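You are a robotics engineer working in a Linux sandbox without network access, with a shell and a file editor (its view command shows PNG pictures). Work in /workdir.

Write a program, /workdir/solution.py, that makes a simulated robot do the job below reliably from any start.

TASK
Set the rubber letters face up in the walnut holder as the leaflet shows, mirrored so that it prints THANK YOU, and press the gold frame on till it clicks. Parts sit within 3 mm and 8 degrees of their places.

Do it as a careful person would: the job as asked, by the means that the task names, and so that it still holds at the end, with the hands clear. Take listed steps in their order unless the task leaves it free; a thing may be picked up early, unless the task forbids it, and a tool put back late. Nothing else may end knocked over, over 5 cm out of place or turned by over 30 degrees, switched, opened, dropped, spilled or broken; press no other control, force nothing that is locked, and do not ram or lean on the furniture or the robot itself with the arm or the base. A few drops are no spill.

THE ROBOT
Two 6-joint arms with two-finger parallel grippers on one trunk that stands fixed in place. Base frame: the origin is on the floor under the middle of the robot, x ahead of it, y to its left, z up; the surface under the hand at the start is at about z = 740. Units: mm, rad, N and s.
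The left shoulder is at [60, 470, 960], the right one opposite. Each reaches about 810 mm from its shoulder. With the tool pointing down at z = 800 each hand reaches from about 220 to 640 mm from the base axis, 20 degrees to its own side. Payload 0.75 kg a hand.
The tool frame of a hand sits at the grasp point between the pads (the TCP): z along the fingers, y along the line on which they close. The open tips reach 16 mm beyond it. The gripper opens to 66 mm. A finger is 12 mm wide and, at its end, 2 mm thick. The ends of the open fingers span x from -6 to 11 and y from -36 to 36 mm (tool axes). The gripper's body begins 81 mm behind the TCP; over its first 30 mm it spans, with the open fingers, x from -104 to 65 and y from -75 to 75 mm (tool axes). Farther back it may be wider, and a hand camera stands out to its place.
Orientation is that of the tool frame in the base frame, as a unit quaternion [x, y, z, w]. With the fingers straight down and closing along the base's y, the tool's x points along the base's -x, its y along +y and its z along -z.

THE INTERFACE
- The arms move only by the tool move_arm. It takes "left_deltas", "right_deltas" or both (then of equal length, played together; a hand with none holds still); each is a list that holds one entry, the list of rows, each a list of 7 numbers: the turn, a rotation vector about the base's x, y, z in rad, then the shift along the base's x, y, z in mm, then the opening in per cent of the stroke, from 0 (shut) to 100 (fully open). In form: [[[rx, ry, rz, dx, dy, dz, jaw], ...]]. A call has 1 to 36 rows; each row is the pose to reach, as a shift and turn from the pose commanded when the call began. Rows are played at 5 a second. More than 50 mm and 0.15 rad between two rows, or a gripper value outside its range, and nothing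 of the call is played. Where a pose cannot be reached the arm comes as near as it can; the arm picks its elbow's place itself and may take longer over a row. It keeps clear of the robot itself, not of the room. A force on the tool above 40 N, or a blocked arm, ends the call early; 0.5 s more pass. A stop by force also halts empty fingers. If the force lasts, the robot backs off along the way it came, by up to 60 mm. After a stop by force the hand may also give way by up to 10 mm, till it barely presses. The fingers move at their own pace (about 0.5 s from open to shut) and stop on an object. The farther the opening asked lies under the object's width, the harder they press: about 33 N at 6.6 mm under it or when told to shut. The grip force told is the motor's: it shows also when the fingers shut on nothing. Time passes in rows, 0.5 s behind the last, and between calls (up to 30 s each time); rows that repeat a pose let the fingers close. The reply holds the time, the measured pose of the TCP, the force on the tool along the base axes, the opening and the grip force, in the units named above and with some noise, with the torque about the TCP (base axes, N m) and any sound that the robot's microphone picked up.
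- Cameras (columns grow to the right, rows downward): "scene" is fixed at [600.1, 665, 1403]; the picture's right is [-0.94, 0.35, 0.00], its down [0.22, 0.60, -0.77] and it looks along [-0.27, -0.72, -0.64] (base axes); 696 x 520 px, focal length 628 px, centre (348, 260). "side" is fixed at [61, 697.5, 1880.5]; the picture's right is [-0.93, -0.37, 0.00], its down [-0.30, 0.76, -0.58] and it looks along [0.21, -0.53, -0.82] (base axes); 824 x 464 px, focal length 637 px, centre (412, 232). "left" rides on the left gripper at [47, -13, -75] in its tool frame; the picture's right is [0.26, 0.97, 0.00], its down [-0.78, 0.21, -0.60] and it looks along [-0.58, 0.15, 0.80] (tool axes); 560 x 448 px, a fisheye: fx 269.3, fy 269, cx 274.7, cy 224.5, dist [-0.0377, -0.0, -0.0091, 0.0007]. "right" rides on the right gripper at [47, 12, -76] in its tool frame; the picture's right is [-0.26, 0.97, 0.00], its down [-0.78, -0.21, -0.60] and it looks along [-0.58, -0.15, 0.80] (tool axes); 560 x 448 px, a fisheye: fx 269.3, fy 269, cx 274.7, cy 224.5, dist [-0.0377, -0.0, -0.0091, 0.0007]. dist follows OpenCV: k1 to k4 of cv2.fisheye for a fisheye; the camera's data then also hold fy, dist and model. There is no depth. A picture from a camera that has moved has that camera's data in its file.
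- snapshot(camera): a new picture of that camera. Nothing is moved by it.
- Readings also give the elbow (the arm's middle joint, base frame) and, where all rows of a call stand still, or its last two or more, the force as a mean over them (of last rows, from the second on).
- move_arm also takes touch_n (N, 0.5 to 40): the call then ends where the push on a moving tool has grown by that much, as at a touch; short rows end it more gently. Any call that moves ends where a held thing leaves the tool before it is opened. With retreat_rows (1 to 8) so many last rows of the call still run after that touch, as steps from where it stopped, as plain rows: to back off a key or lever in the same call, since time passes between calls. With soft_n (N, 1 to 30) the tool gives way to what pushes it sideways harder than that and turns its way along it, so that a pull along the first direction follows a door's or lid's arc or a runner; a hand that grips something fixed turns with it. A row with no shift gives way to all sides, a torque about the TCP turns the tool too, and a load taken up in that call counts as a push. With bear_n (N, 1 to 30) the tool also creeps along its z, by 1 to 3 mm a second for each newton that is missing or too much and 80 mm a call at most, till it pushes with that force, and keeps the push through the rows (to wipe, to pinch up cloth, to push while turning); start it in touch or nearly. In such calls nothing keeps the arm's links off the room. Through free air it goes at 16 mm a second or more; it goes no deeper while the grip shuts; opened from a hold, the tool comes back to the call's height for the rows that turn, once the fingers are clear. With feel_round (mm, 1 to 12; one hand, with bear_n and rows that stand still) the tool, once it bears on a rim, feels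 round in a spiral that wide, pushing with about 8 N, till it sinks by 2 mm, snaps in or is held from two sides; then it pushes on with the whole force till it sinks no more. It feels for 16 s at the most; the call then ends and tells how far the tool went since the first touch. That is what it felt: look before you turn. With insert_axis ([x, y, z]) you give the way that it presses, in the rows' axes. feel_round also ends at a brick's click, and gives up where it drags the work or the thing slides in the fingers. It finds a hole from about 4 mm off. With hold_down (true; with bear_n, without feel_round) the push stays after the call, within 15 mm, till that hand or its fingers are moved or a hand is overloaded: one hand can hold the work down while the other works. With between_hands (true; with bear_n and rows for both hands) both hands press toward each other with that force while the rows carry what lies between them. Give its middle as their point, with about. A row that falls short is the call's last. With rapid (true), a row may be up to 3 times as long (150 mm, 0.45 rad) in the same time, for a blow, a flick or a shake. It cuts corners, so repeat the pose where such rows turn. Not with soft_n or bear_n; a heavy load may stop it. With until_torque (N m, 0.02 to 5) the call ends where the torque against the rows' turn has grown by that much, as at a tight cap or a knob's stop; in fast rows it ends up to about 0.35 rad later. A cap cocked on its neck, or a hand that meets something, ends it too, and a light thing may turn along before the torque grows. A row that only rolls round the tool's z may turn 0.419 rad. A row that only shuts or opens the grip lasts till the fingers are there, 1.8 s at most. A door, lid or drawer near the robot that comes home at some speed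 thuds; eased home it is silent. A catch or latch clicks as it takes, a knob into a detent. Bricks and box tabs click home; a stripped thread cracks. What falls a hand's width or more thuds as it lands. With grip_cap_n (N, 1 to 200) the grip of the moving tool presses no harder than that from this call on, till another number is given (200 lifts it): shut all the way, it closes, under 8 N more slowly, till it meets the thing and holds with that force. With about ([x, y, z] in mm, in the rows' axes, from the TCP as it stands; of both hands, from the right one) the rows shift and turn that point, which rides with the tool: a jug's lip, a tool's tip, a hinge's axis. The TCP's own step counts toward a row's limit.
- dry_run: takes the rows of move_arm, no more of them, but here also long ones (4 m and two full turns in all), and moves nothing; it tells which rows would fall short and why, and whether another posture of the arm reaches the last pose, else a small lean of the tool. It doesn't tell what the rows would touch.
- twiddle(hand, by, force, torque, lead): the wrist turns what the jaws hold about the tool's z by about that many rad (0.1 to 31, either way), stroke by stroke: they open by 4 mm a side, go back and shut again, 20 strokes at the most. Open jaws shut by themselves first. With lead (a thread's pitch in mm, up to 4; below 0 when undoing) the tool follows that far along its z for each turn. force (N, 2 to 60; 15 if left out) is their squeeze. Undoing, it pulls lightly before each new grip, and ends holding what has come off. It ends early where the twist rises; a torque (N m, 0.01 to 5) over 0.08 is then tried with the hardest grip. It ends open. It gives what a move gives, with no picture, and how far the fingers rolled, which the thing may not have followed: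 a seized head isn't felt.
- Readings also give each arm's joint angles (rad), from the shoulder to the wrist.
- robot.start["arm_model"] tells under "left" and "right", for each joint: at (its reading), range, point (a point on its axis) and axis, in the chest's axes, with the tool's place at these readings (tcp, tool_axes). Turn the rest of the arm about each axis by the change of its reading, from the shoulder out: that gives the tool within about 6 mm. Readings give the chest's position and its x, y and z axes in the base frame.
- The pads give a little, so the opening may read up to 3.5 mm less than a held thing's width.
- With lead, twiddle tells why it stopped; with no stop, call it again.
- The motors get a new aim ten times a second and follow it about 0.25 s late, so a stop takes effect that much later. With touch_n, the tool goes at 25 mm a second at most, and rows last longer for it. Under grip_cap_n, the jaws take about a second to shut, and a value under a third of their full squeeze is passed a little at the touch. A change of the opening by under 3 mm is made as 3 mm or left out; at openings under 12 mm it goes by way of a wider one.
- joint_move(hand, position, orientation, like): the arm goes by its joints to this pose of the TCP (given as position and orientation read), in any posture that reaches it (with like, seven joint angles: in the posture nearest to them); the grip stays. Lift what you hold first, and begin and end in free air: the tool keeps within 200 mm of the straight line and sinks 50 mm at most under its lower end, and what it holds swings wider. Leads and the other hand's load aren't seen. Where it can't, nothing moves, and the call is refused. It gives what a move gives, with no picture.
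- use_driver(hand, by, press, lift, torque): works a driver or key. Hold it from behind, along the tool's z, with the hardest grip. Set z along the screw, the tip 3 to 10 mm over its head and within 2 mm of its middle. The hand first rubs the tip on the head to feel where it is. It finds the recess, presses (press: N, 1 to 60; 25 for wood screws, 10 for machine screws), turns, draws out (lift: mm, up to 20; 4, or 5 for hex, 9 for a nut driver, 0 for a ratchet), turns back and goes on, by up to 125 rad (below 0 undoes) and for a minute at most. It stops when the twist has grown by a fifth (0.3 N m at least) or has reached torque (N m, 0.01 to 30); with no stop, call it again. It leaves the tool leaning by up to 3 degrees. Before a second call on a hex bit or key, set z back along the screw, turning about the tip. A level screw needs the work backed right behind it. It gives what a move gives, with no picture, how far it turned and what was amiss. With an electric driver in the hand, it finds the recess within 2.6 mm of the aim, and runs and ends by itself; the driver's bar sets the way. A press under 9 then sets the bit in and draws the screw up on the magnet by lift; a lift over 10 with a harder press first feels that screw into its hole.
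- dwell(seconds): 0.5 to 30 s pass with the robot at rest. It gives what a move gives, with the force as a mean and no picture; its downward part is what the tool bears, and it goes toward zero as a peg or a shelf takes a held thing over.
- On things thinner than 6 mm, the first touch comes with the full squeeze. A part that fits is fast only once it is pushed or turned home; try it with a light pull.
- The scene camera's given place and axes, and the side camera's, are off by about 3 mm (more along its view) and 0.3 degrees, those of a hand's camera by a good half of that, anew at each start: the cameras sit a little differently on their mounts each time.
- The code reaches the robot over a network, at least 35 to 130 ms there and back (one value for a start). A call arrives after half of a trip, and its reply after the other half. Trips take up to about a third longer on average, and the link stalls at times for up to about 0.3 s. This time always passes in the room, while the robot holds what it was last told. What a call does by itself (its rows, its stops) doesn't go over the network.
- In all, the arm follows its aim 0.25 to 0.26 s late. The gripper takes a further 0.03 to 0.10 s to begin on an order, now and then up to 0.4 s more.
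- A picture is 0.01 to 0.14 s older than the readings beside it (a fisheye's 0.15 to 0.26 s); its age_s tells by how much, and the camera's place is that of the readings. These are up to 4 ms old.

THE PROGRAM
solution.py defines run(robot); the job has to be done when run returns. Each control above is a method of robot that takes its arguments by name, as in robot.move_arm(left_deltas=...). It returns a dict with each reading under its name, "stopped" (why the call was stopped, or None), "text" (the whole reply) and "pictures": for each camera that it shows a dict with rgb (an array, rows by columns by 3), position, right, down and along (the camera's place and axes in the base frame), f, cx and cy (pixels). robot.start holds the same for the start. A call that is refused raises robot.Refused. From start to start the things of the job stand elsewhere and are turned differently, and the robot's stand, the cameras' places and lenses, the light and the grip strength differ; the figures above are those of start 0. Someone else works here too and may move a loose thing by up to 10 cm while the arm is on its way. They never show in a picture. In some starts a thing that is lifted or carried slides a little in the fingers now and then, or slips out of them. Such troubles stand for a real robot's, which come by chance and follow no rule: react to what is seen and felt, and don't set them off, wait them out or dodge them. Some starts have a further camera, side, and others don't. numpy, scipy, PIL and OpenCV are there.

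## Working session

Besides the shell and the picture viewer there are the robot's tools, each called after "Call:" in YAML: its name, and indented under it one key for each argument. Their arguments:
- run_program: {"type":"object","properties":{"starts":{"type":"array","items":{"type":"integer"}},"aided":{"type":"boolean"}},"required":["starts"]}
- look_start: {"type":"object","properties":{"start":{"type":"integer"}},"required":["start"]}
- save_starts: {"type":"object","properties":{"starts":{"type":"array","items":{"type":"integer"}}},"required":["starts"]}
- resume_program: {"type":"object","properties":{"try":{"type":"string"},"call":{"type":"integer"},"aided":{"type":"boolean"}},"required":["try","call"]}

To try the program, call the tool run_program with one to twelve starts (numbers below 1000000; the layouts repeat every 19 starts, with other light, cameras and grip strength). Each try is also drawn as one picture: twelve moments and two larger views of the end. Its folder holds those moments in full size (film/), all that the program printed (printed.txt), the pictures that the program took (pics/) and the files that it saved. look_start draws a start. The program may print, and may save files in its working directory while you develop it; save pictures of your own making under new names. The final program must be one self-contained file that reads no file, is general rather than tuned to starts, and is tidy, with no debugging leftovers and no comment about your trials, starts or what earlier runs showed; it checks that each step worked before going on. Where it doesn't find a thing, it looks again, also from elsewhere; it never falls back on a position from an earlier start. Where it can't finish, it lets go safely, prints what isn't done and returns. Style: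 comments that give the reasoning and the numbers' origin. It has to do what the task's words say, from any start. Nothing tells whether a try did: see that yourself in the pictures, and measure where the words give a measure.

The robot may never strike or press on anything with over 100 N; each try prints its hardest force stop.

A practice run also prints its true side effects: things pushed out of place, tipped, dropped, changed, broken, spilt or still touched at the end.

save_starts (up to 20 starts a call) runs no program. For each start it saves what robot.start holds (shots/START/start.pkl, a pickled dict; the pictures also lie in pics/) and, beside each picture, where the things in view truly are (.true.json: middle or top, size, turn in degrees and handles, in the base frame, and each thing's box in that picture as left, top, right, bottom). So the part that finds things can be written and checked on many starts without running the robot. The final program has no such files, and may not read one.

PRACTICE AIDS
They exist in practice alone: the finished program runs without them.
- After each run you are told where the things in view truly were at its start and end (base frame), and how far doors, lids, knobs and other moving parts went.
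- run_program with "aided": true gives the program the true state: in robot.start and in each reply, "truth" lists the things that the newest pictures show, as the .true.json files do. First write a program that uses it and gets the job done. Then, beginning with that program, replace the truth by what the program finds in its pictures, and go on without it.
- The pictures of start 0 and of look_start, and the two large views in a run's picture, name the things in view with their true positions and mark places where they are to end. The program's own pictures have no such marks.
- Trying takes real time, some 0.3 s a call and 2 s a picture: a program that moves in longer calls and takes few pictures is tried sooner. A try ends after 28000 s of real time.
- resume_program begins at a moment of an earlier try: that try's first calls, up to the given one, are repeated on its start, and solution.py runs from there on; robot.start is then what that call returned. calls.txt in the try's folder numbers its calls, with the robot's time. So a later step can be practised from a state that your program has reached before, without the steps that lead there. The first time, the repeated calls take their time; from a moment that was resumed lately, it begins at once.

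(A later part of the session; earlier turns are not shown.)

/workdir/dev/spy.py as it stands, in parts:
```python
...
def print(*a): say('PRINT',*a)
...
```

View /tmp/t275.png

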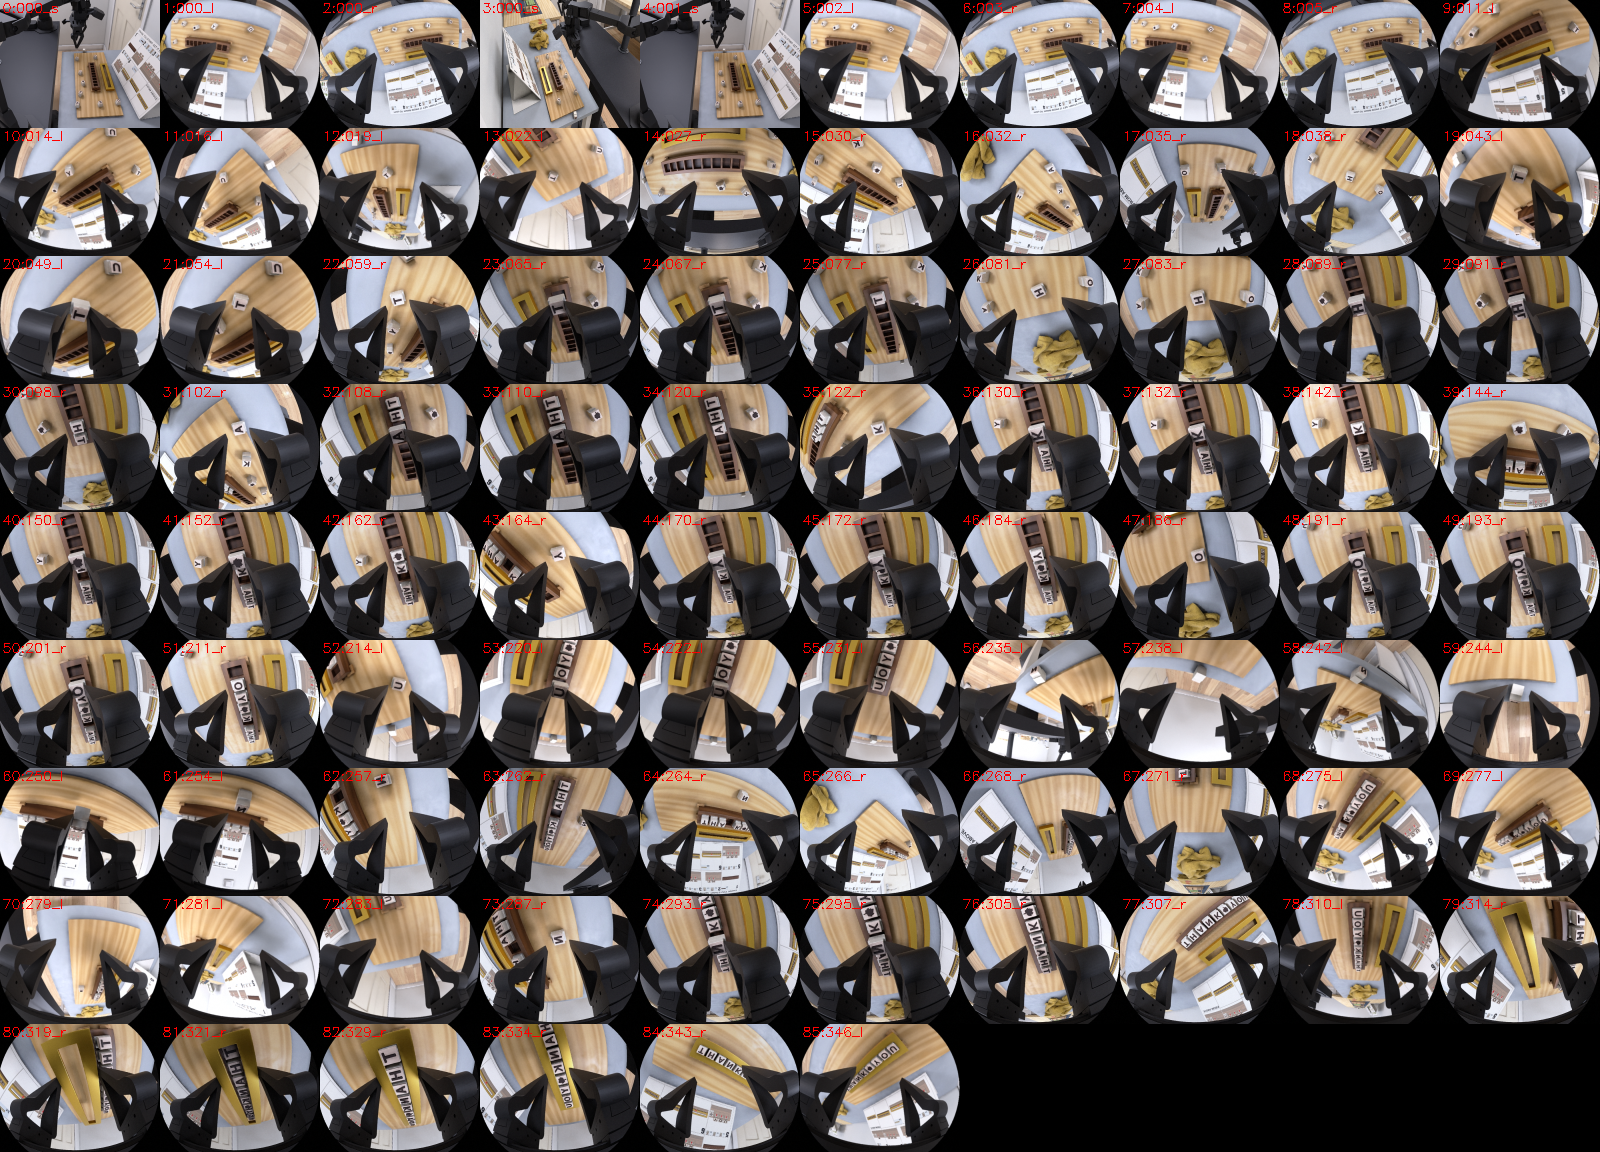

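View /tmp/t279.png

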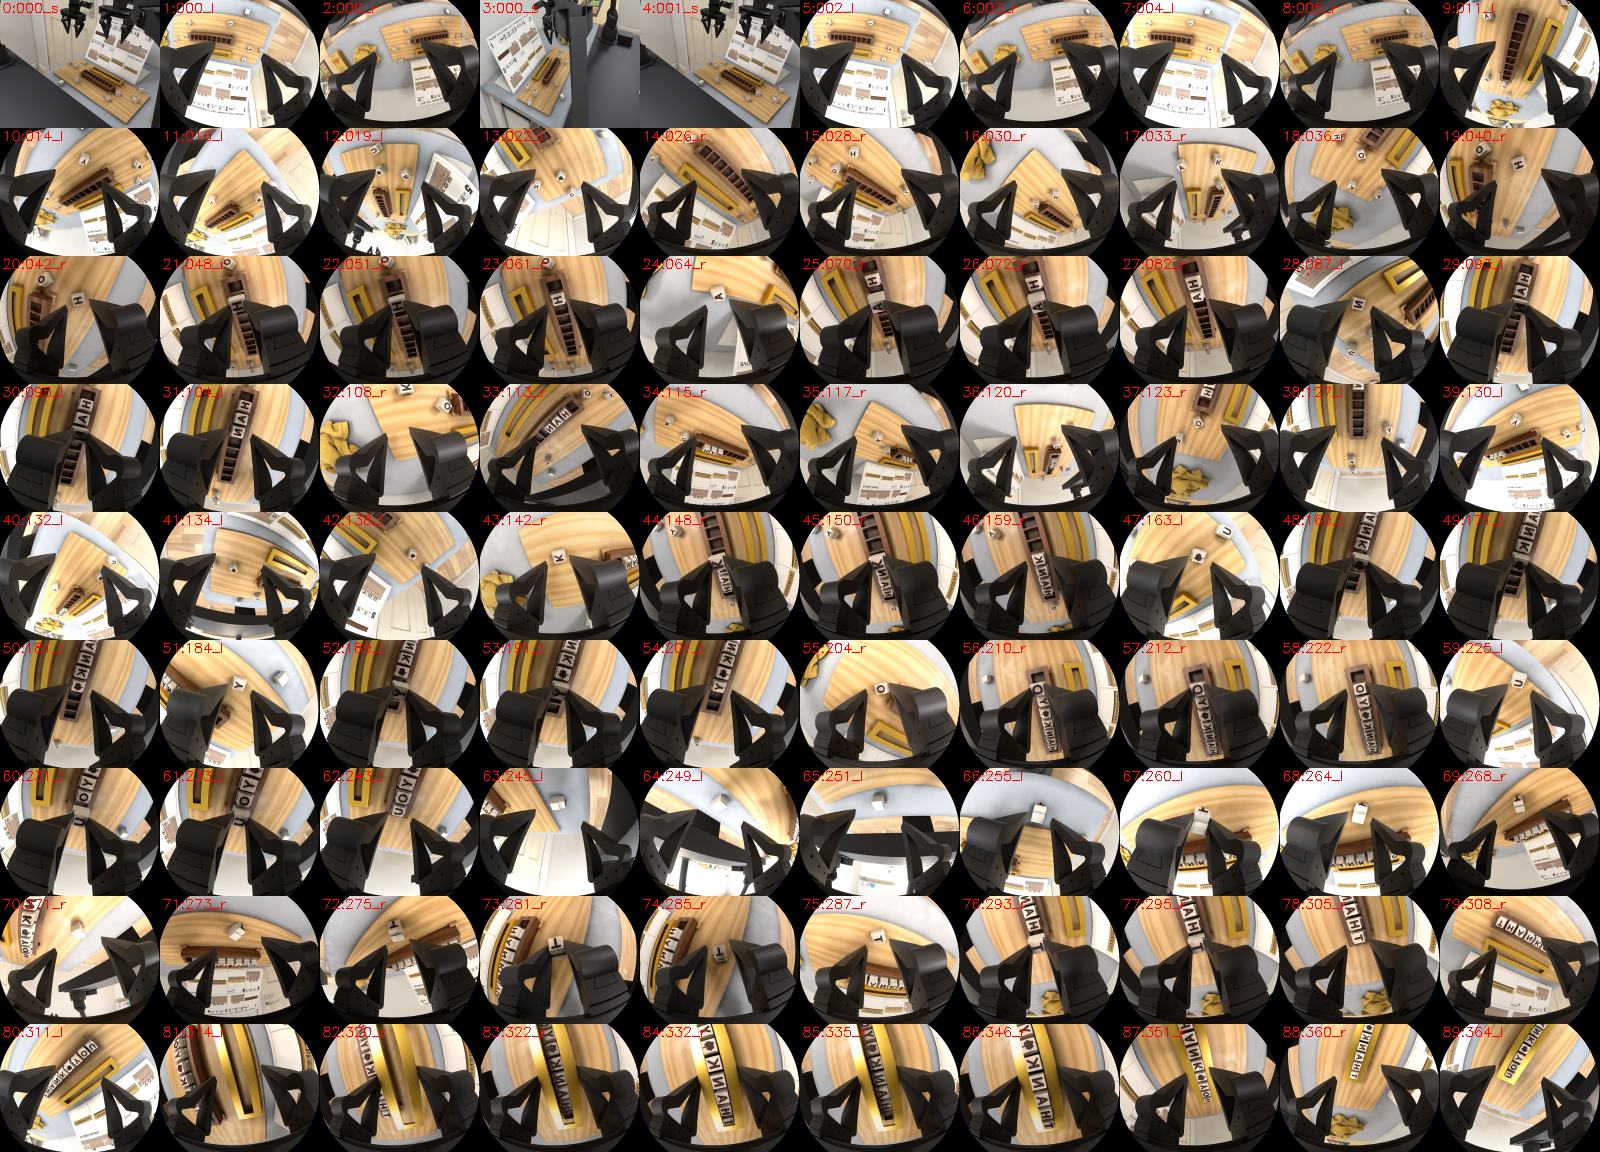

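```bash
cd /workdir; sed -n 1,80p solution.py; grep -n -i "order\|leaflet" solution.py; ls dev; grep -n "^class \|^def \|^    def " solution.py | sed -n 1,200p
```

```text
"""Sets the rubber letters in the walnut holder and presses the gold frame on.

Lengths are in mm, angles in rad. Unless a name says otherwise, places are given in
the board's frame: its origin lies on the table under the middle of the holder, x
points away from the robot, y runs along the holder to the robot's left, z is up.
"""
import functools
import re

import cv2
import numpy as np
from scipy.spatial.transform import Rotation

DEG = np.pi / 180
UP = np.array([0., 0., 1.])
RNG = np.random.default_rng(0)

# Sizes of the kit, as measured on its parts.
TABLE_Z = 740.                      # in the base frame; the hands refine it by sight
BOARD = np.array([120., 270.])      # half sizes
BOARD_TOP = 10.
HOLDER = np.array([22., 112.])
HOLDER_TOP = 40.
POCKET = np.array([12.5, 9.5])
POCKET_DEPTH = 12.
PITCH = 23.
FRAME = np.array([25., 115.])
FRAME_HEIGHT = 14.
WINDOW = np.array([9.7, 102.])
SHEET = np.array([211., 292.])      # the leaflet's half width and its length
SHEET_LEAN = 30 * DEG


# ---------------------------------------------------------------- poses

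def rx(a):
    c, s = np.cos(a), np.sin(a)
    return np.array([[1, 0, 0], [0, c, -s], [0, s, c]])


def ry(a):
    c, s = np.cos(a), np.sin(a)
    return np.array([[c, 0, s], [0, 1, 0], [-s, 0, c]])


def rz(a):
    c, s = np.cos(a), np.sin(a)
    return np.array([[c, -s, 0], [s, c, 0], [0, 0, 1]])


def rot(vector):
    return cv2.Rodrigues(np.array(vector, float))[0]


def rotvec(R):
    return Rotation.from_matrix(R).as_rotvec()


def pose(R=None, p=(0, 0, 0)):
    T = np.eye(4)
    if R is not None:
        T[:3, :3] = R
    T[:3, 3] = p
    return T


def inv(T):
    return pose(T[:3, :3].T, -T[:3, :3].T @ T[:3, 3])


def apply(T, points):
    return np.asarray(points, float) @ T[:3, :3].T + T[:3, 3]


def shifted(T, shift):
    return pose(T[:3, :3], T[:3, 3] + shift)


def moved(T, step, pivot):
    """T after a step of six numbers: a shift, and a turn about the pivot."""
30:SHEET = np.array([211., 292.])      # the leaflet's half width and its length
140:# PALE the border of what has their colour: coarser, but not misled by grain or shadow.
967:# ---------------------------------------------------------------- leaflet and frame
972:def leaflet_outline():
980:def find_leaflet(views):
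981:    """The pose of the leaflet's lower edge; None if it does not show. The search begins
983:    outline = leaflet_outline()
1082:# The faces in the leaflet's order from right to left, traced from close pictures:
1322:    """How well a block's silhouette meets the border of the pale, for each origin."""
1438:        self.leaflet = None
1446:        """The leaflet; until it has been seen, a wall as near as it could stand."""
1447:        if self.leaflet is None:
1449:        return box([0, -SHEET[0], -6], [20, *SHEET], self.leaflet @ SHEET_POSE)
1481:        """The loose blocks in the order of work. One that lies on the holder is in the
1545:        if self.leaflet is None:
1546:            self.leaflet = find_leaflet(views)
1889:            self.scene.leaflet = None
__pycache__
b0.py
b1.py
b2.py
base0.py
bench.py
blocks0.pkl
build.py
c0.py
c1.py
c2.py
c3.py
c4.py
c5.py
c6.py
c7.py
cases.pkl
contact.py
core.py
data.py
e1.py
e2.py
ed.py
f0.py
f1.py
f2.py
f3.py
f4.py
f5.py
findb.py
frameon.py
frameon2.py
g0.py
g1.py
g2.py
glyphs0.pkl
h.pkl
held.py
heldb.py
heldb2.py
k0.py
k1.py
k2.py
k3.py
k4.py
l0.py
lay.py
loc0.pkl
mc.py
mkcases.py
onholder.py
placeb.py
plantest.py
replay.py
s0.py
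scene0.pkl
seatb.py
sh.sh
shift.py
solution_025.py
solution_029.py
solution_032.py
solution_034.py
solution_035.py
spy.py
spy_shift.py
spyx.py
src
src_025
src_029
src_032
sym.py
t1.py
t2.py
t3.py
t4.py
t5.py
t6.py
t7.py
t8.py
u1.py
u10.py
u11.py
u12.py
u13.py
u2.py
u3.py
u4.py
u5.py
u6.py
u7.py
u8.py
u9.py
v0.py
v1.py
v2.py
v3.py
vis0.py
x1.py
x2.py
x3.py
x4.py
x5.py
36:def rx(a):
41:def ry(a):
46:def rz(a):
51:def rot(vector):
55:def rotvec(R):
59:def pose(R=None, p=(0, 0, 0)):
67:def inv(T):
71:def apply(T, points):
75:def shifted(T, shift):
79:def moved(T, step, pivot):
85:def step_between(start, end, pivot):
91:def spread(shift, turn):
96:def norm(v):
100:def unit(v):
104:def angle(a, b):
108:def box(low, high, T=None):
115:def hidden(points, eye, boxes):
127:def distances(points, boxes):
146:def sample(image, uv):
154:def blur(image, sigma):
158:def ramp(values, zero, one):
162:def slopes(image):
166:class Lens:
169:    def __init__(self, picture):
175:    def stretch(self, theta):
179:    def pixels(self, X):
186:    def rays(self, uv):
195:    def frame_mask(self):
205:def camera_pose(picture):
210:def beyond_board(points):
214:def local_median(colours, counts, usual):
225:class View:
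228:    def __init__(self, picture, T):
238:    def eye(self):
241:    def project(self, points):
244:    def sees(self, points):
247:    def on_plane(self, uv, z):
251:    def backdrops(self, colour):
268:    def coarse_places(self):
273:    def pale(self):
289:    def field(self, kind, sigma):
316:def edge(a, b, side, kind, gap, weight=1., trim=1.2):
326:def carried(outline, T):
332:def box_outline(low, high, eye, kind, sense, gap, foot=1., crease=0.):
353:def linearise(view, outline, T, pivot):
365:def response(view, uv, normal, kind, sigma):
373:def search(view, outline_at, start, pivot, cov, sigmas=(8, 5, 3, 2), count=600):
408:def agreement(view, outline, R, places, sigma):
422:def grid(*axes):
426:def sweep(views, outline, places, yaws, sigma, count=4):
436:def find_edges(view, uv, normal, kinds, reach):
459:class Fit:
463:    def __init__(self, T, info, seen, share):
467:def refine(views, outline_at, T, start, pivot, cov, reaches=(4, 3, 2, 2)):
494:def fit_outline(view, outline_at, start, pivot, cov, sigmas=(8, 5, 3, 2), count=300):
514:def finger(corners, width, side):
518:def lines(corners, pairs, count):
522:def finger_outline(width):
533:def mask_hull(view, points, margin):
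540:def mask_fingers(view, tool, width):
549:def hand_spheres(width):
565:def clearance(tool, width, solids, load=np.zeros((0, 4))):
587:def chain(hand, q):
601:def joints_for(hand, T):
615:def gap_to_bar(hand, q):
620:def jacobian(points, axes, pivot):
624:def gravity(hand, q):
647:def lag(hand, q):
656:class Trouble(Exception):
660:def snapshot(robot, camera):
664:class Arm:
668:    def __init__(self, robot, hand, base):
682:    def begin_learning(self, base):
689:    def read(self, reply):
703:    def find_mount(self, picture):
711:    def model(self, q):
721:    def tool(self):
725:    def joints(self, tool):
733:    def reaches(self, tool, spare=0.):
738:    def doubt(self):
743:    def learn(self, tool, info):
760:    def correct(self, tool):
765:    def view(self):
773:    def rebase(self):
787:    def send(self, aims, **options):
803:    def play(self, goals, hold=1):
820:    def travel(self, corners, pace=28.):
833:    def line(self, tool, pace=15.):
841:    def wrist_turn(self, point, shift, yaw=0.):
851:    def trim(self, point, tool, length=0.):
862:    def push(self, point, newtons):
870:    def set_jaw(self, width):
888:def pocket_place(slot):
893:def rim(middle, half, kind, sense, gap, weight=1.):
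902:def pocket_rim(slot):
907:def ground_outline(eye, seated=(), blockers=()):
917:def find_board(picture):
934:def place_view(arm, view, seated, blockers):
936:    def outline_at(T, eye):
955:def place_by_letters(arm, view, blockers):
972:def leaflet_outline():
980:def find_leaflet(views):
992:def frame_boxes(T, grow=0.):
1000:def frame_outline(T, eye, blockers=()):
1008:def gold_on_holder(views, blockers):
1021:def ground_at(points, grounds):
1030:def lowered(points, places, grounds):
1045:def find_frame(views, turns, grounds, cov):
1073:def arc(a, b, start, end, y=0.):
1078:def mirrored(half):
1107:def glyph_edges(letter):
1118:def body_edges():
1138:def block_boxes(T=None, grow=0.):
1142:def glyph_outline(letter, eye):
1149:def block_outline(T, eye, letter=None, blockers=()):
1162:def seat(slot):
1167:def seated_outline(slot, eye):
1175:def seated_glyph(slot, eye):
1180:def seated_boxes(slots, grow=0.):
1189:def sharpness(view, points):
1194:def pale_spots(views, grounds, blockers):
1220:def best_views(views, point, blockers):
1229:def glyph_picture(letter):
1237:def read_face(views, T, yaws, slack):
1258:def fit_block(views, T, letter, blockers, cov, reaches=(4, 3, 2, 2)):
1263:def right_way_up(views, T, letter):
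1277:def levels(point, grounds):
1283:class Block:
1286:    def __init__(self, T, letter):
1292:    def middle(self):
1296:def find_upright(views, point, grounds, blockers):
1316:def set_down(R, places, grounds):
1321:def silhouette_score(views, T, places, blockers, blur_mm):
1335:def face_darkness(views, T):
1346:def judge(views, T, blockers):
1358:def toppled(point, blockers):
1369:def guess_poses(views, point, tilts, grounds, blockers):
1379:def find_lying(views, point, grounds, blockers, hints):
1417:def in_place(T, letter):
1427:def frame_height(T):
1434:class Scene:
1437:    def __init__(self):
1445:    def sheet(self):
1451:    def frame_box(self):
1454:    def grounds(self):
1457:    def things(self, without=None, grow=0.):
1468:    def blockers(self, without=None):
1471:    def solids(self, without=None):
1474:    def block(self, letter):
1477:    def misses(self, block):
1480:    def waiting(self):
1490:    def is_seated(self, views, slot):
1508:    def check_seats(self, views):
1517:    def add(self, block):
1526:    def examine(self, views, point, hints=()):
1541:    def rebuild(self, views):
1562:    def is_open(self, point):
1566:    def locate_frame(self, views):
1599:class Grip:
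1604:    def __init__(self, across, side, tilt, point, width, depth=3.7, room=14):
1613:def top_grip(across, side, tilt, point, width):
1645:def back_way(tool):
1650:def effort(arm, tool, opening, solids, squeeze=0.):
1665:class Hop:
1668:    def __init__(self, cost, arm, grip, target, final):
1672:def cheapest(hops):
1677:class Planner:
1681:    def __init__(self, scene, arms, block, grips=(), squeeze=0.):
1687:    def effort(self, arm, T, grip):
1690:    def ways_to_hold(self, T, grips):
1696:    def seatings(self):
1703:    def direct(self, T):
1707:    def free_spots(self, count=6):
1720:    def via(self, tilts, onward):
1749:    def next_hop(self):
1773:def viewpoints(arm, point, distance, solids):
1788:class Load:
1794:    def __init__(self, grip, letter=None):
1797:    def balls(self):
1800:    def boxes(self, T):
1803:    def places(self, scene, arm):
1810:    def outline(self, T, eye, blockers=()):
1813:    def find(self, view, T, blockers):
1824:class FrameLoad(Load):
1829:    def balls(self):
1833:    def boxes(self, T):
1836:    def places(self, scene, arm):
1841:    def outline(self, T, eye, blockers=()):
1845:    def find(self, view, T, blockers):
1853:class Job:
1854:    def __init__(self, robot):
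1867:    def locate_board(self):
1877:    def follow_board(self):
1897:    def go(self, arm, tool):
1904:    def park(self, arm):
1909:    def transit(self, arm, tool):
1932:    def look(self, arm):
1938:    def look_from(self, arm, tool):
1943:    def look_down(self, arm, point, distance):
1950:    def look_at_holder(self, arm):
```

```bash
cd /workdir; python3 - <<'E'
import cv2,numpy as np
a=cv2.imread('runs/035_start275/pics/003_right.png'); b=cv2.imread('runs/035_start279/pics/000_scene.png')
print(a.shape,b.shape)
a=cv2.resize(a[200:448,150:430],None,fx=3.2,fy=3.2,interpolation=cv2.INTER_CUBIC)[::-1,::-1]
b=cv2.resize(b[60:340,300:620],None,fx=2.8,fy=2.8,interpolation=cv2.INTER_CUBIC)
h=min(a.shape[0],b.shape[0]); cv2.imwrite('/tmp/leaf.png',np.hstack([a[:h],b[:h]]))
E
ls; ls *.md dev/*.md 2>/dev/null
```

```text
(448, 560, 3) (520, 696, 3)
__pycache__
dev
pics
runs
shots
solution.py
start0
```

View /tmp/leaf.png

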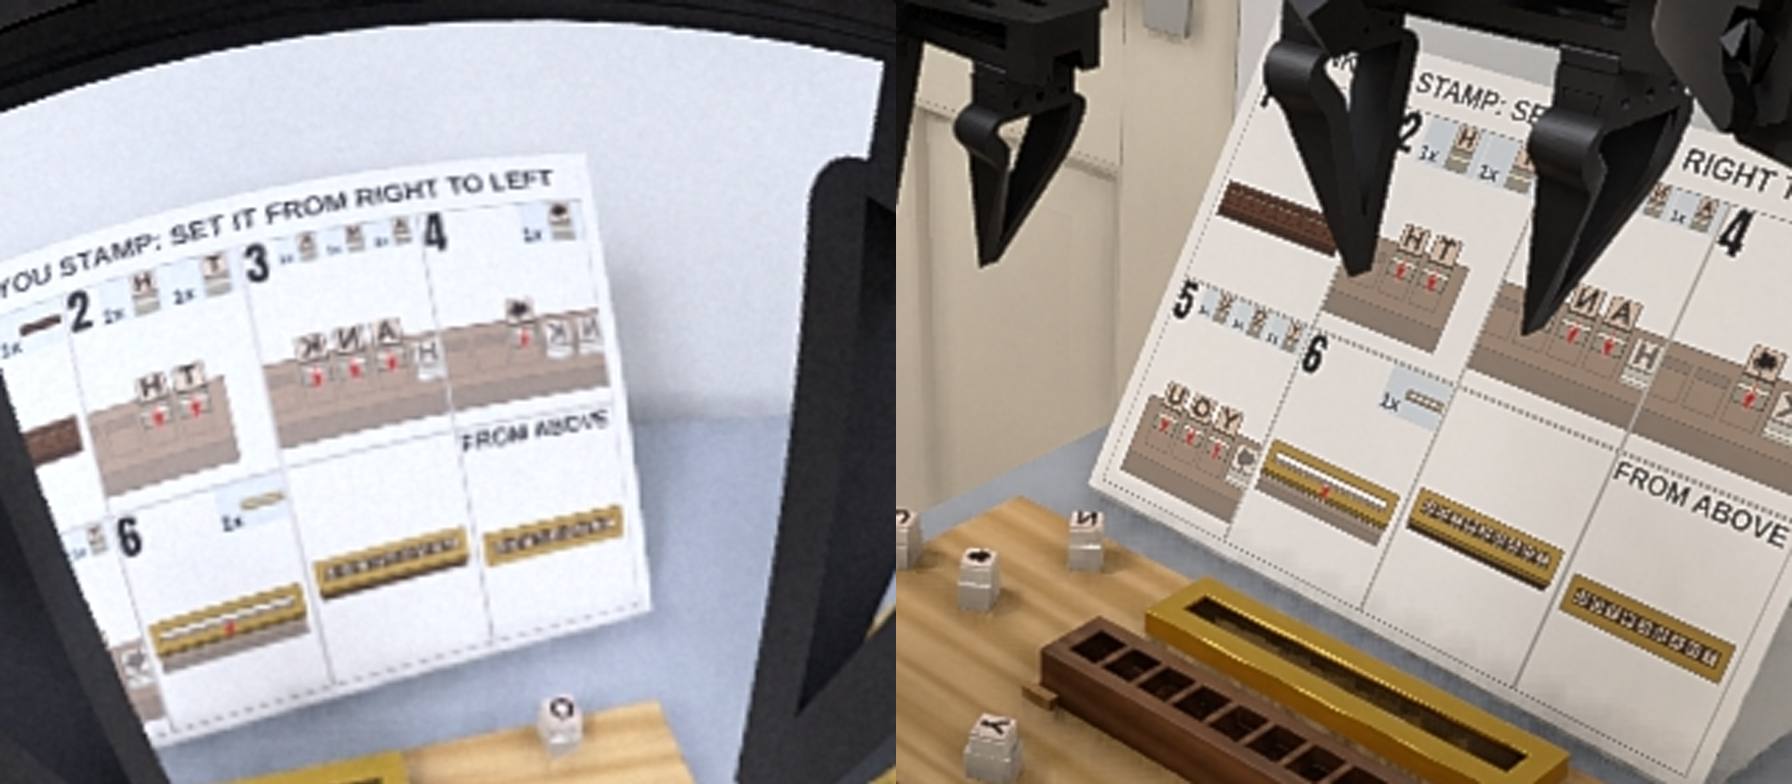

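```bash
cd /workdir; ls dev/src; wc -l dev/src/*; cat dev/build.py
```

```text
p1_geometry.py
p2_fit.py
p3_hand.py
p4_arm.py
p5_ground.py
p6_blocks.py
p7_find.py
p8_scene.py
p9_plan.py
pa_job.py
   131 dev/src/p1_geometry.py
   363 dev/src/p2_fit.py
   136 dev/src/p3_hand.py
   245 dev/src/p4_arm.py
   177 dev/src/p5_ground.py
   121 dev/src/p6_blocks.py
   222 dev/src/p7_find.py
   181 dev/src/p8_scene.py
   193 dev/src/p9_plan.py
   563 dev/src/pa_job.py
  2332 total
import glob,sys
parts=sorted(glob.glob('/workdir/dev/src/p*.py'))
src='\n\n\n'.join(open(p).read().strip('\n') for p in parts)+'\n'
open('/workdir/dev/core.py','w').write(src)
if len(sys.argv)>1:
    extra='' if sys.argv[1]=='final' else ''.join('\n\n'+open('/workdir/dev/'+a).read() for a in sys.argv[1:])
    open('/workdir/solution.py','w').write(src+extra)
```

```bash
cd /workdir; sed -n 1410,1855p solution.py
```

```text
# The table, the cleats round the holder, and room for the heap of cloth at the right.
FIXTURES = [box([-400, -900, -50], [600, 900, 0]), BOARD_BOX, HOLDER_BOX,
            box([-31, -122, BOARD_TOP], [31, 122, 18]),
            box([-130, -600, 0], [170, -350, 40]), box([-110, -600, 0], [150, -395, 90])]
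FRAME_SEAT = pose(p=[0, 0, 33])     # its 3 mm plate lies on the blocks' shoulders


def in_place(T, letter):
    """Whether a block is in its pocket, with a margin to the task's 3 mm and 8 degrees.
    Heights are hard to see, but one that has not dropped in stands 12 mm too high."""
    home = seat(LETTERS.index(letter))
    if letter in EITHER_WAY and T[:3, 0] @ home[:3, 0] < 0:
        T = T @ HALF_TURN
    miss = step_between(home, T, apply(home, MIDDLE))
    return norm(miss[:2]) < 2.5 and miss[2] < 5 and norm(miss[3:]) < 5 * DEG


def frame_height(T):
    """How far the frame's highest corner is above its seat; infinite if it is not over it."""
    corners = apply(T, grid([-FRAME[0], FRAME[0]], [-FRAME[1], FRAME[1]], [0]))
    over = (np.abs(np.abs(corners[:, :2]) - FRAME) < 3).all() and T[2, 2] > 0
    return corners[:, 2].max() - FRAME_SEAT[2, 3] if over else np.inf


class Scene:
    """The things on the table, as last seen."""

    def __init__(self):
        self.leaflet = None
        self.frame = None
        self.seated = set()
        self.blocks = []
        self.doubtful = []          # pale spots that no block has explained
        self.missed = []            # places at which a block was not got hold of

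    def sheet(self):
        """The leaflet; until it has been seen, a wall as near as it could stand."""
        if self.leaflet is None:
            return box([0, -500, 0], [20, 500, SHEET[1]], shifted(SHEET_POSE, [140, 0, 0]))
        return box([0, -SHEET[0], -6], [20, *SHEET], self.leaflet @ SHEET_POSE)

    def frame_box(self):
        return [] if self.frame is None else [box([*-FRAME, 0], [*FRAME, FRAME_HEIGHT], self.frame)]

    def grounds(self):
        return [BOARD_BOX, HOLDER_BOX] + self.frame_box()

    def things(self, without=None, grow=0.):
        """Boxes of all that stands on board and table, but for one block or the frame."""
        boxes = [self.sheet()]
        if self.frame is not None and self.frame is not without:
            boxes += frame_boxes(self.frame, grow)
        boxes += seated_boxes(self.seated, -0.1)    # so that they do not hide their own edges
        for block in self.blocks:
            if block is not without:
                boxes += block_boxes(block.T, grow)
        return boxes

    def blockers(self, without=None):
        return [HOLDER_BOX] + self.things(without, 1.)

    def solids(self, without=None):
        return FIXTURES + self.things(without)

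    def block(self, letter):
        return next((block for block in self.blocks if block.letter == letter), None)

    def misses(self, block):
        return sum(norm(place - block.middle) < 15 for place in self.missed)

    def waiting(self):
        """The loose blocks in the order of work. One that lies on the holder is in the
        way and comes first; those that are hard to take or to read come last."""
        def rank(block):
            slot = LETTERS.index(block.letter) if block.letter else len(LETTERS)
            return block.middle[2] < HOLDER_TOP, self.misses(block), slot

        loose = [block for block in self.blocks if rank(block)[2] not in self.seated]
        return sorted(loose, key=rank)

    def is_seated(self, views, slot):
        """Whether the right letter sits in this pocket, the right way round and home;
        None if no view shows the pocket."""
        T, letter = seat(slot), LETTERS[slot]
        top = apply(T, BLOCK_TOP * UP)
        views = sorted((view for view in views if view.sees(top + grid([-8, 8], [-8, 8], [0])).all()
                        and unit(view.eye - top)[2] > 0.5), key=lambda v: -sharpness(v, top))[:2]
        others = [HOLDER_BOX] + seated_boxes(self.seated - {slot})

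        def shows_it(view):
            match, read, face = read_face([view], T, np.arange(4) * np.pi / 2, 2.5)
            turned = letter not in EITHER_WAY + ("H",) and face[:3, 0] @ T[:3, 0] < 0.5
            fit = fit_block([view], T, letter, others, spread([1, 1, 3], 3))
            return (match > 0.75 and read == letter and not turned
                    and fit.share > 0.4 and in_place(fit.T, letter))

        return any(map(shows_it, views)) if views else None

    def check_seats(self, views):
        """Notes which letters are in; of a pocket that no view shows, nothing changes."""
        if self.frame is not None and norm(self.frame[:2, 3]) < FRAME[0]:
            return                  # the frame covers them
        for slot in range(9):
            verdict = self.is_seated(views, slot)
            if verdict is not None:
                (self.seated.add if verdict else self.seated.discard)(slot)

    def add(self, block):
        """Enters a block; another one with its letter or at its place was an older sight."""
        self.blocks = [other for other in self.blocks if norm(other.middle - block.middle) > 15
                       and (other.letter is None or other.letter != block.letter)]
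        if block.letter and in_place(block.T, block.letter):
            self.seated.add(LETTERS.index(block.letter))
        else:
            self.blocks.append(block)

    def examine(self, views, point, hints=()):
        """Enters the block that the views show near the point, if there is one."""
        grounds, blockers = self.grounds(), self.blockers()
        views = best_views(views, point, blockers)
        if not views:
            return None
        block = find_upright(views, point, grounds, blockers)
        if block is None:
            block, score = find_lying(views, point, grounds, blockers, list(hints))
            block = (find_upright(views, block.middle, grounds, blockers)
                     or (block if score > 0.72 else None))
        if block:
            self.add(block)
        return block

    def rebuild(self, views):
        """Finds everything anew in a set of views."""
        self.blocks, self.doubtful = [], []
        middle = sorted(views, key=lambda view: norm(view.eye[:2] - [85, 0]))[:4]
        if self.leaflet is None:
            self.leaflet = find_leaflet(views)
        self.frame = self.locate_frame(middle)
        self.check_seats(views)
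        grounds, blockers = self.grounds(), self.blockers()
        for point, _ in pale_spots(views, grounds, blockers):
            near = best_views(views, point, blockers)
            if near and self.is_open(point):
                block = find_upright(near, point, grounds, blockers)
                if block and self.block(block.letter) is None:
                    self.add(block)
        # The rest, with the upright blocks out of the picture.
        for point, _ in pale_spots(views, grounds, self.blockers())[:8]:
            if len(self.blocks) + len(self.seated) < 9 and self.is_open(point):
                if self.examine(views, point) is None:
                    self.doubtful.append(point)

    def is_open(self, point):
        """Whether there is room at the point for a block that is not yet known."""
        return distances(point[None], self.things())[0] > 7

    def locate_frame(self, views):
        """The frame's pose: on the holder, where it was, or else anywhere on the board.
        On the holder, 0.55 or more of its outline is found; the bare holder can fit as well."""
        letters = seated_boxes(self.seated, 0.5)

        def settle(T):
            return refine(views, lambda T, eye: frame_outline(T, eye, letters),
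                          T, T, T[:3, 3], spread(3, 2), (6, 4, 3, 2))

        fit = Fit(FRAME_SEAT, np.zeros((6, 6)), 0., 0.)
        if gold_on_holder(views, letters):
            fit = max((settle(shifted(FRAME_SEAT, UP * z)) for z in (0, 6, 12)),
                      key=lambda f: f.share)
        if fit.share > 0.5 and frame_height(fit.T) < 6:
            return fit.T
        if self.frame is not None:
            fit = max(fit, settle(self.frame), key=lambda f: f.share)
        stamp = box([*-HOLDER, 0], [*HOLDER, HOLDER_TOP + 4])
        for turns, grounds, cov in ((FRAME_LYING, [BOARD_BOX], spread([4, 6, 1], [0.4, 0.4, 2.5])),
                                    (FRAME_FALLEN, [BOARD_BOX, stamp], spread(6, 8))):
            if fit.share < 0.6:
                fit = max(fit, find_frame(views, turns, grounds, cov), key=lambda f: f.share)
        return fit.T if fit.share > 0.5 and fit.seen > 60 else None


# ---------------------------------------------------------------- planning

DOWN = np.diag([-1., 1, -1])        # the tool pointing straight down
TIPS = np.array([[-1, 0, 15.7], [10, 0, 15.7]])
HOVER = 28.                         # the hand looks from this far above a grip
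MOST_TILT = 56 * DEG                # beyond it, the gripper's body meets the table


class Grip:
    """A way to hold a thing: the tool's pose in the thing's frame, and the width held.
    The fingers close along `across`, tilted about it from the thing's own downward,
    and their tips pass the point by `depth`."""

    def __init__(self, across, side, tilt, point, width, depth=3.7, room=14):
        down = np.array([1, 0, 0]) if across[2] else -UP
        z, y = rot(np.multiply(across, tilt)) @ down, np.multiply(across, side)
        R = np.c_[np.cross(y, z), y, z]
        self.tool = pose(R, point - R @ [PAD[0], 0, TIPS[0, 2] - depth])
        self.tilt, self.width = abs(tilt), width
        self.opening = min(width + room, STROKE)


def top_grip(across, side, tilt, point, width):
    """A grip whose lowest fingertip, not its pads' middle, is as high as the point."""
    grip = Grip(across, side, tilt, np.array(point, float), width)
    grip.tool[2, 3] += point[2] - apply(grip.tool, TIPS)[:, 2].min()
    return grip


# Only the head, across the holder, can be held while a block goes into its pocket. The
# tips stay 3.5 mm above the foot's shoulders, or the board, as the arm may land 3 mm low.
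LEANS = [(side, tilt * DEG) for side in (1, -1) for tilt in range(-48, 49, 8)]
HEAD_GRIPS = [top_grip([0, 1, 0], *lean, [0, 0, FOOT[1, 2] + 3.5], 18.) for lean in LEANS]
BLOCK_GRIPS = HEAD_GRIPS + [
    Grip(across, side, tilt * DEG, height * UP, width)
    for across, height, width in (([1, 0, 0], 14, 18.), ([0, 1, 0], 9, 24.))
    for side in (1, -1) for tilt in range(-180, 180, 9)]
# For a block that lies against something: by its ends too, shallower, and less open.
TIGHT_GRIPS = [
    Grip(across, side, tilt * DEG, height * UP, width, depth, 9)
    for across, height, width in (([1, 0, 0], 6, 18.), ([1, 0, 0], 14, 18.), ([1, 0, 0], 22, 18.),
                                  ([0, 1, 0], 7, 24.), ([0, 1, 0], 26, 18.), ([0, 0, 1], 14, 28.))
    for side in (1, -1) for tilt in range(-180, 180, 15) for depth in (2, -3)]

# The frame is held across its skirt, and pressed by a fingertip on each of its rails.
FRAME_GRIPS = [top_grip([1, 0, 0], *lean, [0, y, 3.5], 2 * FRAME[0])
               for lean in LEANS for y in range(-60, 61, 15)]
# With both fingertips in its window it can be dragged, where no finger gets round it.
DRAG_GRIPS = [top_grip([0, 1, 0], *lean, [0, y, 6], STROKE) for lean in LEANS for y in (-25, 0, 25)]
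PRESS_OPENING = FRAME[0] + WINDOW[0] - 3
PRESS_POSES = [FRAME_SEAT @ top_grip([1, 0, 0], *lean, FRAME_HEIGHT * UP, 0).tool
               for lean in LEANS]


def back_way(tool):
    """The way up that is square to the fingers' closing line."""
    return unit(UP - tool[2, 1] * tool[:3, 1])


def effort(arm, tool, opening, solids, squeeze=0.):
    """How awkward a tool pose is for the arm; infinite if it cannot come down onto it."""
    tilt = np.arccos(np.clip(-tool[2, 2], -1, 1))
    above = shifted(tool, back_way(tool) * HOVER)
    if tilt > MOST_TILT or not (arm.reaches(tool, 0.05) and arm.reaches(above, 0.03)):
        return np.inf
    gap = clearance(tool, opening, solids) + squeeze
    if gap < 0 or clearance(above, opening, solids) + squeeze < 0:
        return np.inf
    q = arm.joints(tool)
    return ((tilt / 0.7) ** 2 + ramp(gap, 3, 0) + ramp(q[2], 0.9, 0.5) + ramp(q[4], 0.7, 0.3)
            + ramp(abs(q[5]), 2.5, 3) + ramp(abs(q[3]), 1, 1.5)
            + 2 * ramp(gap_to_bar(arm.hand, q), 15, 0))


class Hop:
    """One pick and place: the arm, its grip, and the pose that the thing is to get."""

    def __init__(self, cost, arm, grip, target, final):
        self.cost, self.arm, self.grip, self.target, self.final = cost, arm, grip, target, final


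def cheapest(hops):
    hop = min(hops, key=lambda hop: hop.cost, default=None)
    return hop if hop and hop.cost < np.inf else None


class Planner:
    """Finds the next hop for a block. Chance has a say in the costs, the more the
    oftener it was not got hold of, so that a hop that failed is not simply repeated."""

    def __init__(self, scene, arms, block, grips=(), squeeze=0.):
        self.scene, self.arms, self.block, self.squeeze = scene, arms, block, squeeze
        self.solids = scene.solids(block)
        self.chance = 0.2 + scene.misses(block)
        self.holds = sorted(self.ways_to_hold(block.T, grips), key=lambda hold: hold[0])

    def effort(self, arm, T, grip):
        return effort(arm, T @ grip.tool, grip.opening, self.solids, self.squeeze)

    def ways_to_hold(self, T, grips):
        ways = [(self.effort(arm, T, grip) + self.chance * RNG.random(), arm, grip)
                for arm in self.arms for grip in grips]
        return [way for way in ways if way[0] < np.inf]

    def seatings(self):
        """The ways in which the block can be held in its pocket; they count double."""
        T = seat(LETTERS.index(self.block.letter))
        return [Hop(2 * cost, arm, grip, target, True)
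                for target in ([T, T @ HALF_TURN] if self.block.letter in EITHER_WAY else [T])
                for cost, arm, grip in self.ways_to_hold(target, HEAD_GRIPS)]

    def direct(self, T):
        return cheapest(Hop(hop.cost + self.effort(hop.arm, T, hop.grip), hop.arm, hop.grip,
                            hop.target, True) for hop in self.seatings)

    def free_spots(self, count=6):
        """Free places on the board, best where both arms reach: midway between them."""
        middle = self.arms[0].base[1, 3]
        spots = grid([-92., -72, -56], np.arange(-240., 241, 20), [BOARD_TOP])
        room = distances(spots + 10 * UP, [HOLDER_BOX] + self.scene.things(self.block))
        cost = (np.abs(spots[:, 1] - middle) / 60 + (spots[:, 0] + 92) / 60
                + 2 * ramp(room, 45, 25) + 0.2 * RNG.random(len(spots)))
        chosen = []
        for i in np.argsort(cost):
            if room[i] > 25 and all(norm(spots[i] - spot) > 35 for _, spot in chosen):
                chosen.append((cost[i], spots[i]))
        return chosen[:count] + chosen[count::3]

    def via(self, tilts, onward):
        """The best hop to a free spot, to rest there with one of these tilts; `onward`
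        tells what it costs to go on from such a pose. Let go with a lean of up to 18
        degrees, half of what would tip it over, a block rocks into its rest."""
        best = None
        for spot_cost, spot in self.free_spots():
            for R in (rz(yaw * DEG) @ tilt for tilt in tilts for yaw in range(0, 360, 30)):
                # The tool's tilt is quick to reckon, so it serves to sort the options.
                options = [(cost + (angle(-UP, leaning @ grip.tool[:3, 2]) / 0.7) ** 2,
                            cost, arm, grip, leaning)
                           for held, arm, grip in self.holds if abs(R[2] @ grip.tool[:3, 1]) < 0.1
                           for lean in (0, -9, 9, -18, 18)
                           for cost in [held + (lean / 14) ** 2]
                           for leaning in [R @ rot(grip.tool[:3, 1] * lean * DEG)]]
                rest = None
                for least, cost, arm, grip, leaning in sorted(options, key=lambda o: o[0])[:40]:
                    if best and spot_cost + least + (rest or 0) > best.cost:
                        break
                    T = pose(leaning, set_down(leaning, spot[None], [BOARD_BOX])[0])
                    cost += self.effort(arm, T, grip)
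                    if cost < np.inf:
                        if rest is None:
                            rest = onward(pose(R, set_down(R, spot[None], [BOARD_BOX])[0]))
                        best = cheapest([Hop(spot_cost + cost + rest, arm, grip, T, False),
                                         *([best] if best else [])])
                        if rest == np.inf:
                            break
        return best

    def next_hop(self):
        """Into the pocket if that can be done; else onto a spot from which it can; else
        upright to where both arms reach; else onto its side, ready to be stood up; else
        out into the open as it is."""
        def to_pocket(T):
            hop = self.direct(T)
            return hop.cost if hop else np.inf

        def to_upright(T):
            grips = [grip for grip in BLOCK_GRIPS if 35 * DEG < grip.tilt < 50 * DEG]
            return min((way[0] for way in self.ways_to_hold(T, grips)), default=np.inf)

        hop = None
        if self.block.letter:
            hop = self.direct(self.block.T)
            if hop is None or hop.cost > 4:
                other = self.via(RESTING[:1], to_pocket)
                if other and (hop is None or other.cost + 2 < hop.cost):
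                    hop = other
        sides = [turn(way * np.pi / 2) for turn in (rx, ry) for way in (1, -1)]
        return (hop or self.via(RESTING[:1], lambda T: 0) or self.via(sides, to_upright)
                or self.via([RESTING[1], *sides], lambda T: 0))


def viewpoints(arm, point, distance, solids):
    """Tool poses whose camera has the point at this distance, just above the fingers
    in its picture, each with the direction in which it sees the point."""
    ray = arm.mount[:3, :3] @ [0, -np.sin(22 * DEG), np.cos(22 * DEG)]
    found = []
    for R in (rz(yaw * DEG) @ ry(tilt * DEG) @ DOWN
              for yaw in range(0, 360, 15) for tilt in (0, -14, -28)):
        tool = pose(R, point - R @ (ray * distance + arm.mount[:3, 3]))
        if arm.reaches(tool, 0.15) and clearance(tool, STROKE, solids) > 12:
            found.append((tool, R @ ray))
    return found


# ---------------------------------------------------------------- the job

class Load:
    """A block in a hand or about to be: the grip, and its pose G in the tool frame."""

    # Its play in the fingers (across them, along them, upward), and a likely turn.
    PLAY, TURN = spread([0.7, 1.5, 1.5], 1.5), 9 * DEG

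    def __init__(self, grip, letter=None):
        self.grip, self.letter, self.G = grip, letter, inv(grip.tool)

    def balls(self):
        return np.r_[apply(self.G, MIDDLE), 26][None]

    def boxes(self, T):
        return block_boxes(T, 1.5)

    def places(self, scene, arm):
        """Poses just above the board at which it could be let go, each with a cost."""
        T = arm.tool @ self.G
        return [(cost, pose(R, set_down(R, spot[None], [BOARD_BOX])[0] + 2 * UP))
                for cost, spot in Planner(scene, [arm], Block(T, None)).free_spots()
                for R in (rz(yaw * DEG) @ T[:3, :3] for yaw in range(0, 360, 30))]

    def outline(self, T, eye, blockers=()):
        return block_outline(T, eye, self.letter, blockers)

    def find(self, view, T, blockers):
        """Its pose in a view from right above; it has to be near T. Bare ground fits the
        outline by up to 0.5, so a poor fit counts only with a block's colour inside it."""
        fit = fit_outline(view, lambda T, eye: self.outline(T, eye, blockers), T,
                          apply(T, MIDDLE), spread([2.5, 2.5, 1], [2, 2, 4]), (5, 3, 2), 150)
        inside = sample(view.pale, view.project(apply(fit.T, 0.6 * (CORNERS - MIDDLE) + MIDDLE)))
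        if fit.share < (0.42 if inside.mean() > 0.3 else 0.58):
            raise Trouble("a block is not where it was")
        return fit.T


class FrameLoad(Load):
    """The same for the frame, which the pads hold upright by its flat sides."""

    PLAY, TURN = spread([0.7, 1.5, 1.5], [2, 0.3, 1]), 3 * DEG

    def balls(self):
        middles = apply(self.G, grid([-17, 17], np.linspace(-107, 107, 12), [7]))
        return np.c_[middles, np.full(len(middles), 13)]

    def boxes(self, T):
        return frame_boxes(T, 1.)

    def places(self, scene, arm):
        return [(abs(x) / 100, pose(R, [x, 0, BOARD_TOP + 1]))
                for x in (-85, -70, 70, 85) for R in (rz(0), rz(np.pi))
                if R[:, 0] @ (arm.tool @ self.G)[:3, 0] > 0]

    def outline(self, T, eye, blockers=()):
        """Once it is down, the letters stand in its window and hide much of the rim."""
        return frame_outline(T, eye, [*blockers, *seated_boxes(range(9), 1.)])

    def find(self, view, T, blockers):
        fit = fit_outline(view, lambda T, eye: self.outline(T, eye, blockers), T,
                          T[:3, 3], spread([2, 2, 1], 0.7), (5, 3, 2), 150)
        if fit.share < 0.5:
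            raise Trouble("the frame is not where it was")
        return fit.T


class Job:
    def __init__(self, robot):
        self.robot = robot
```

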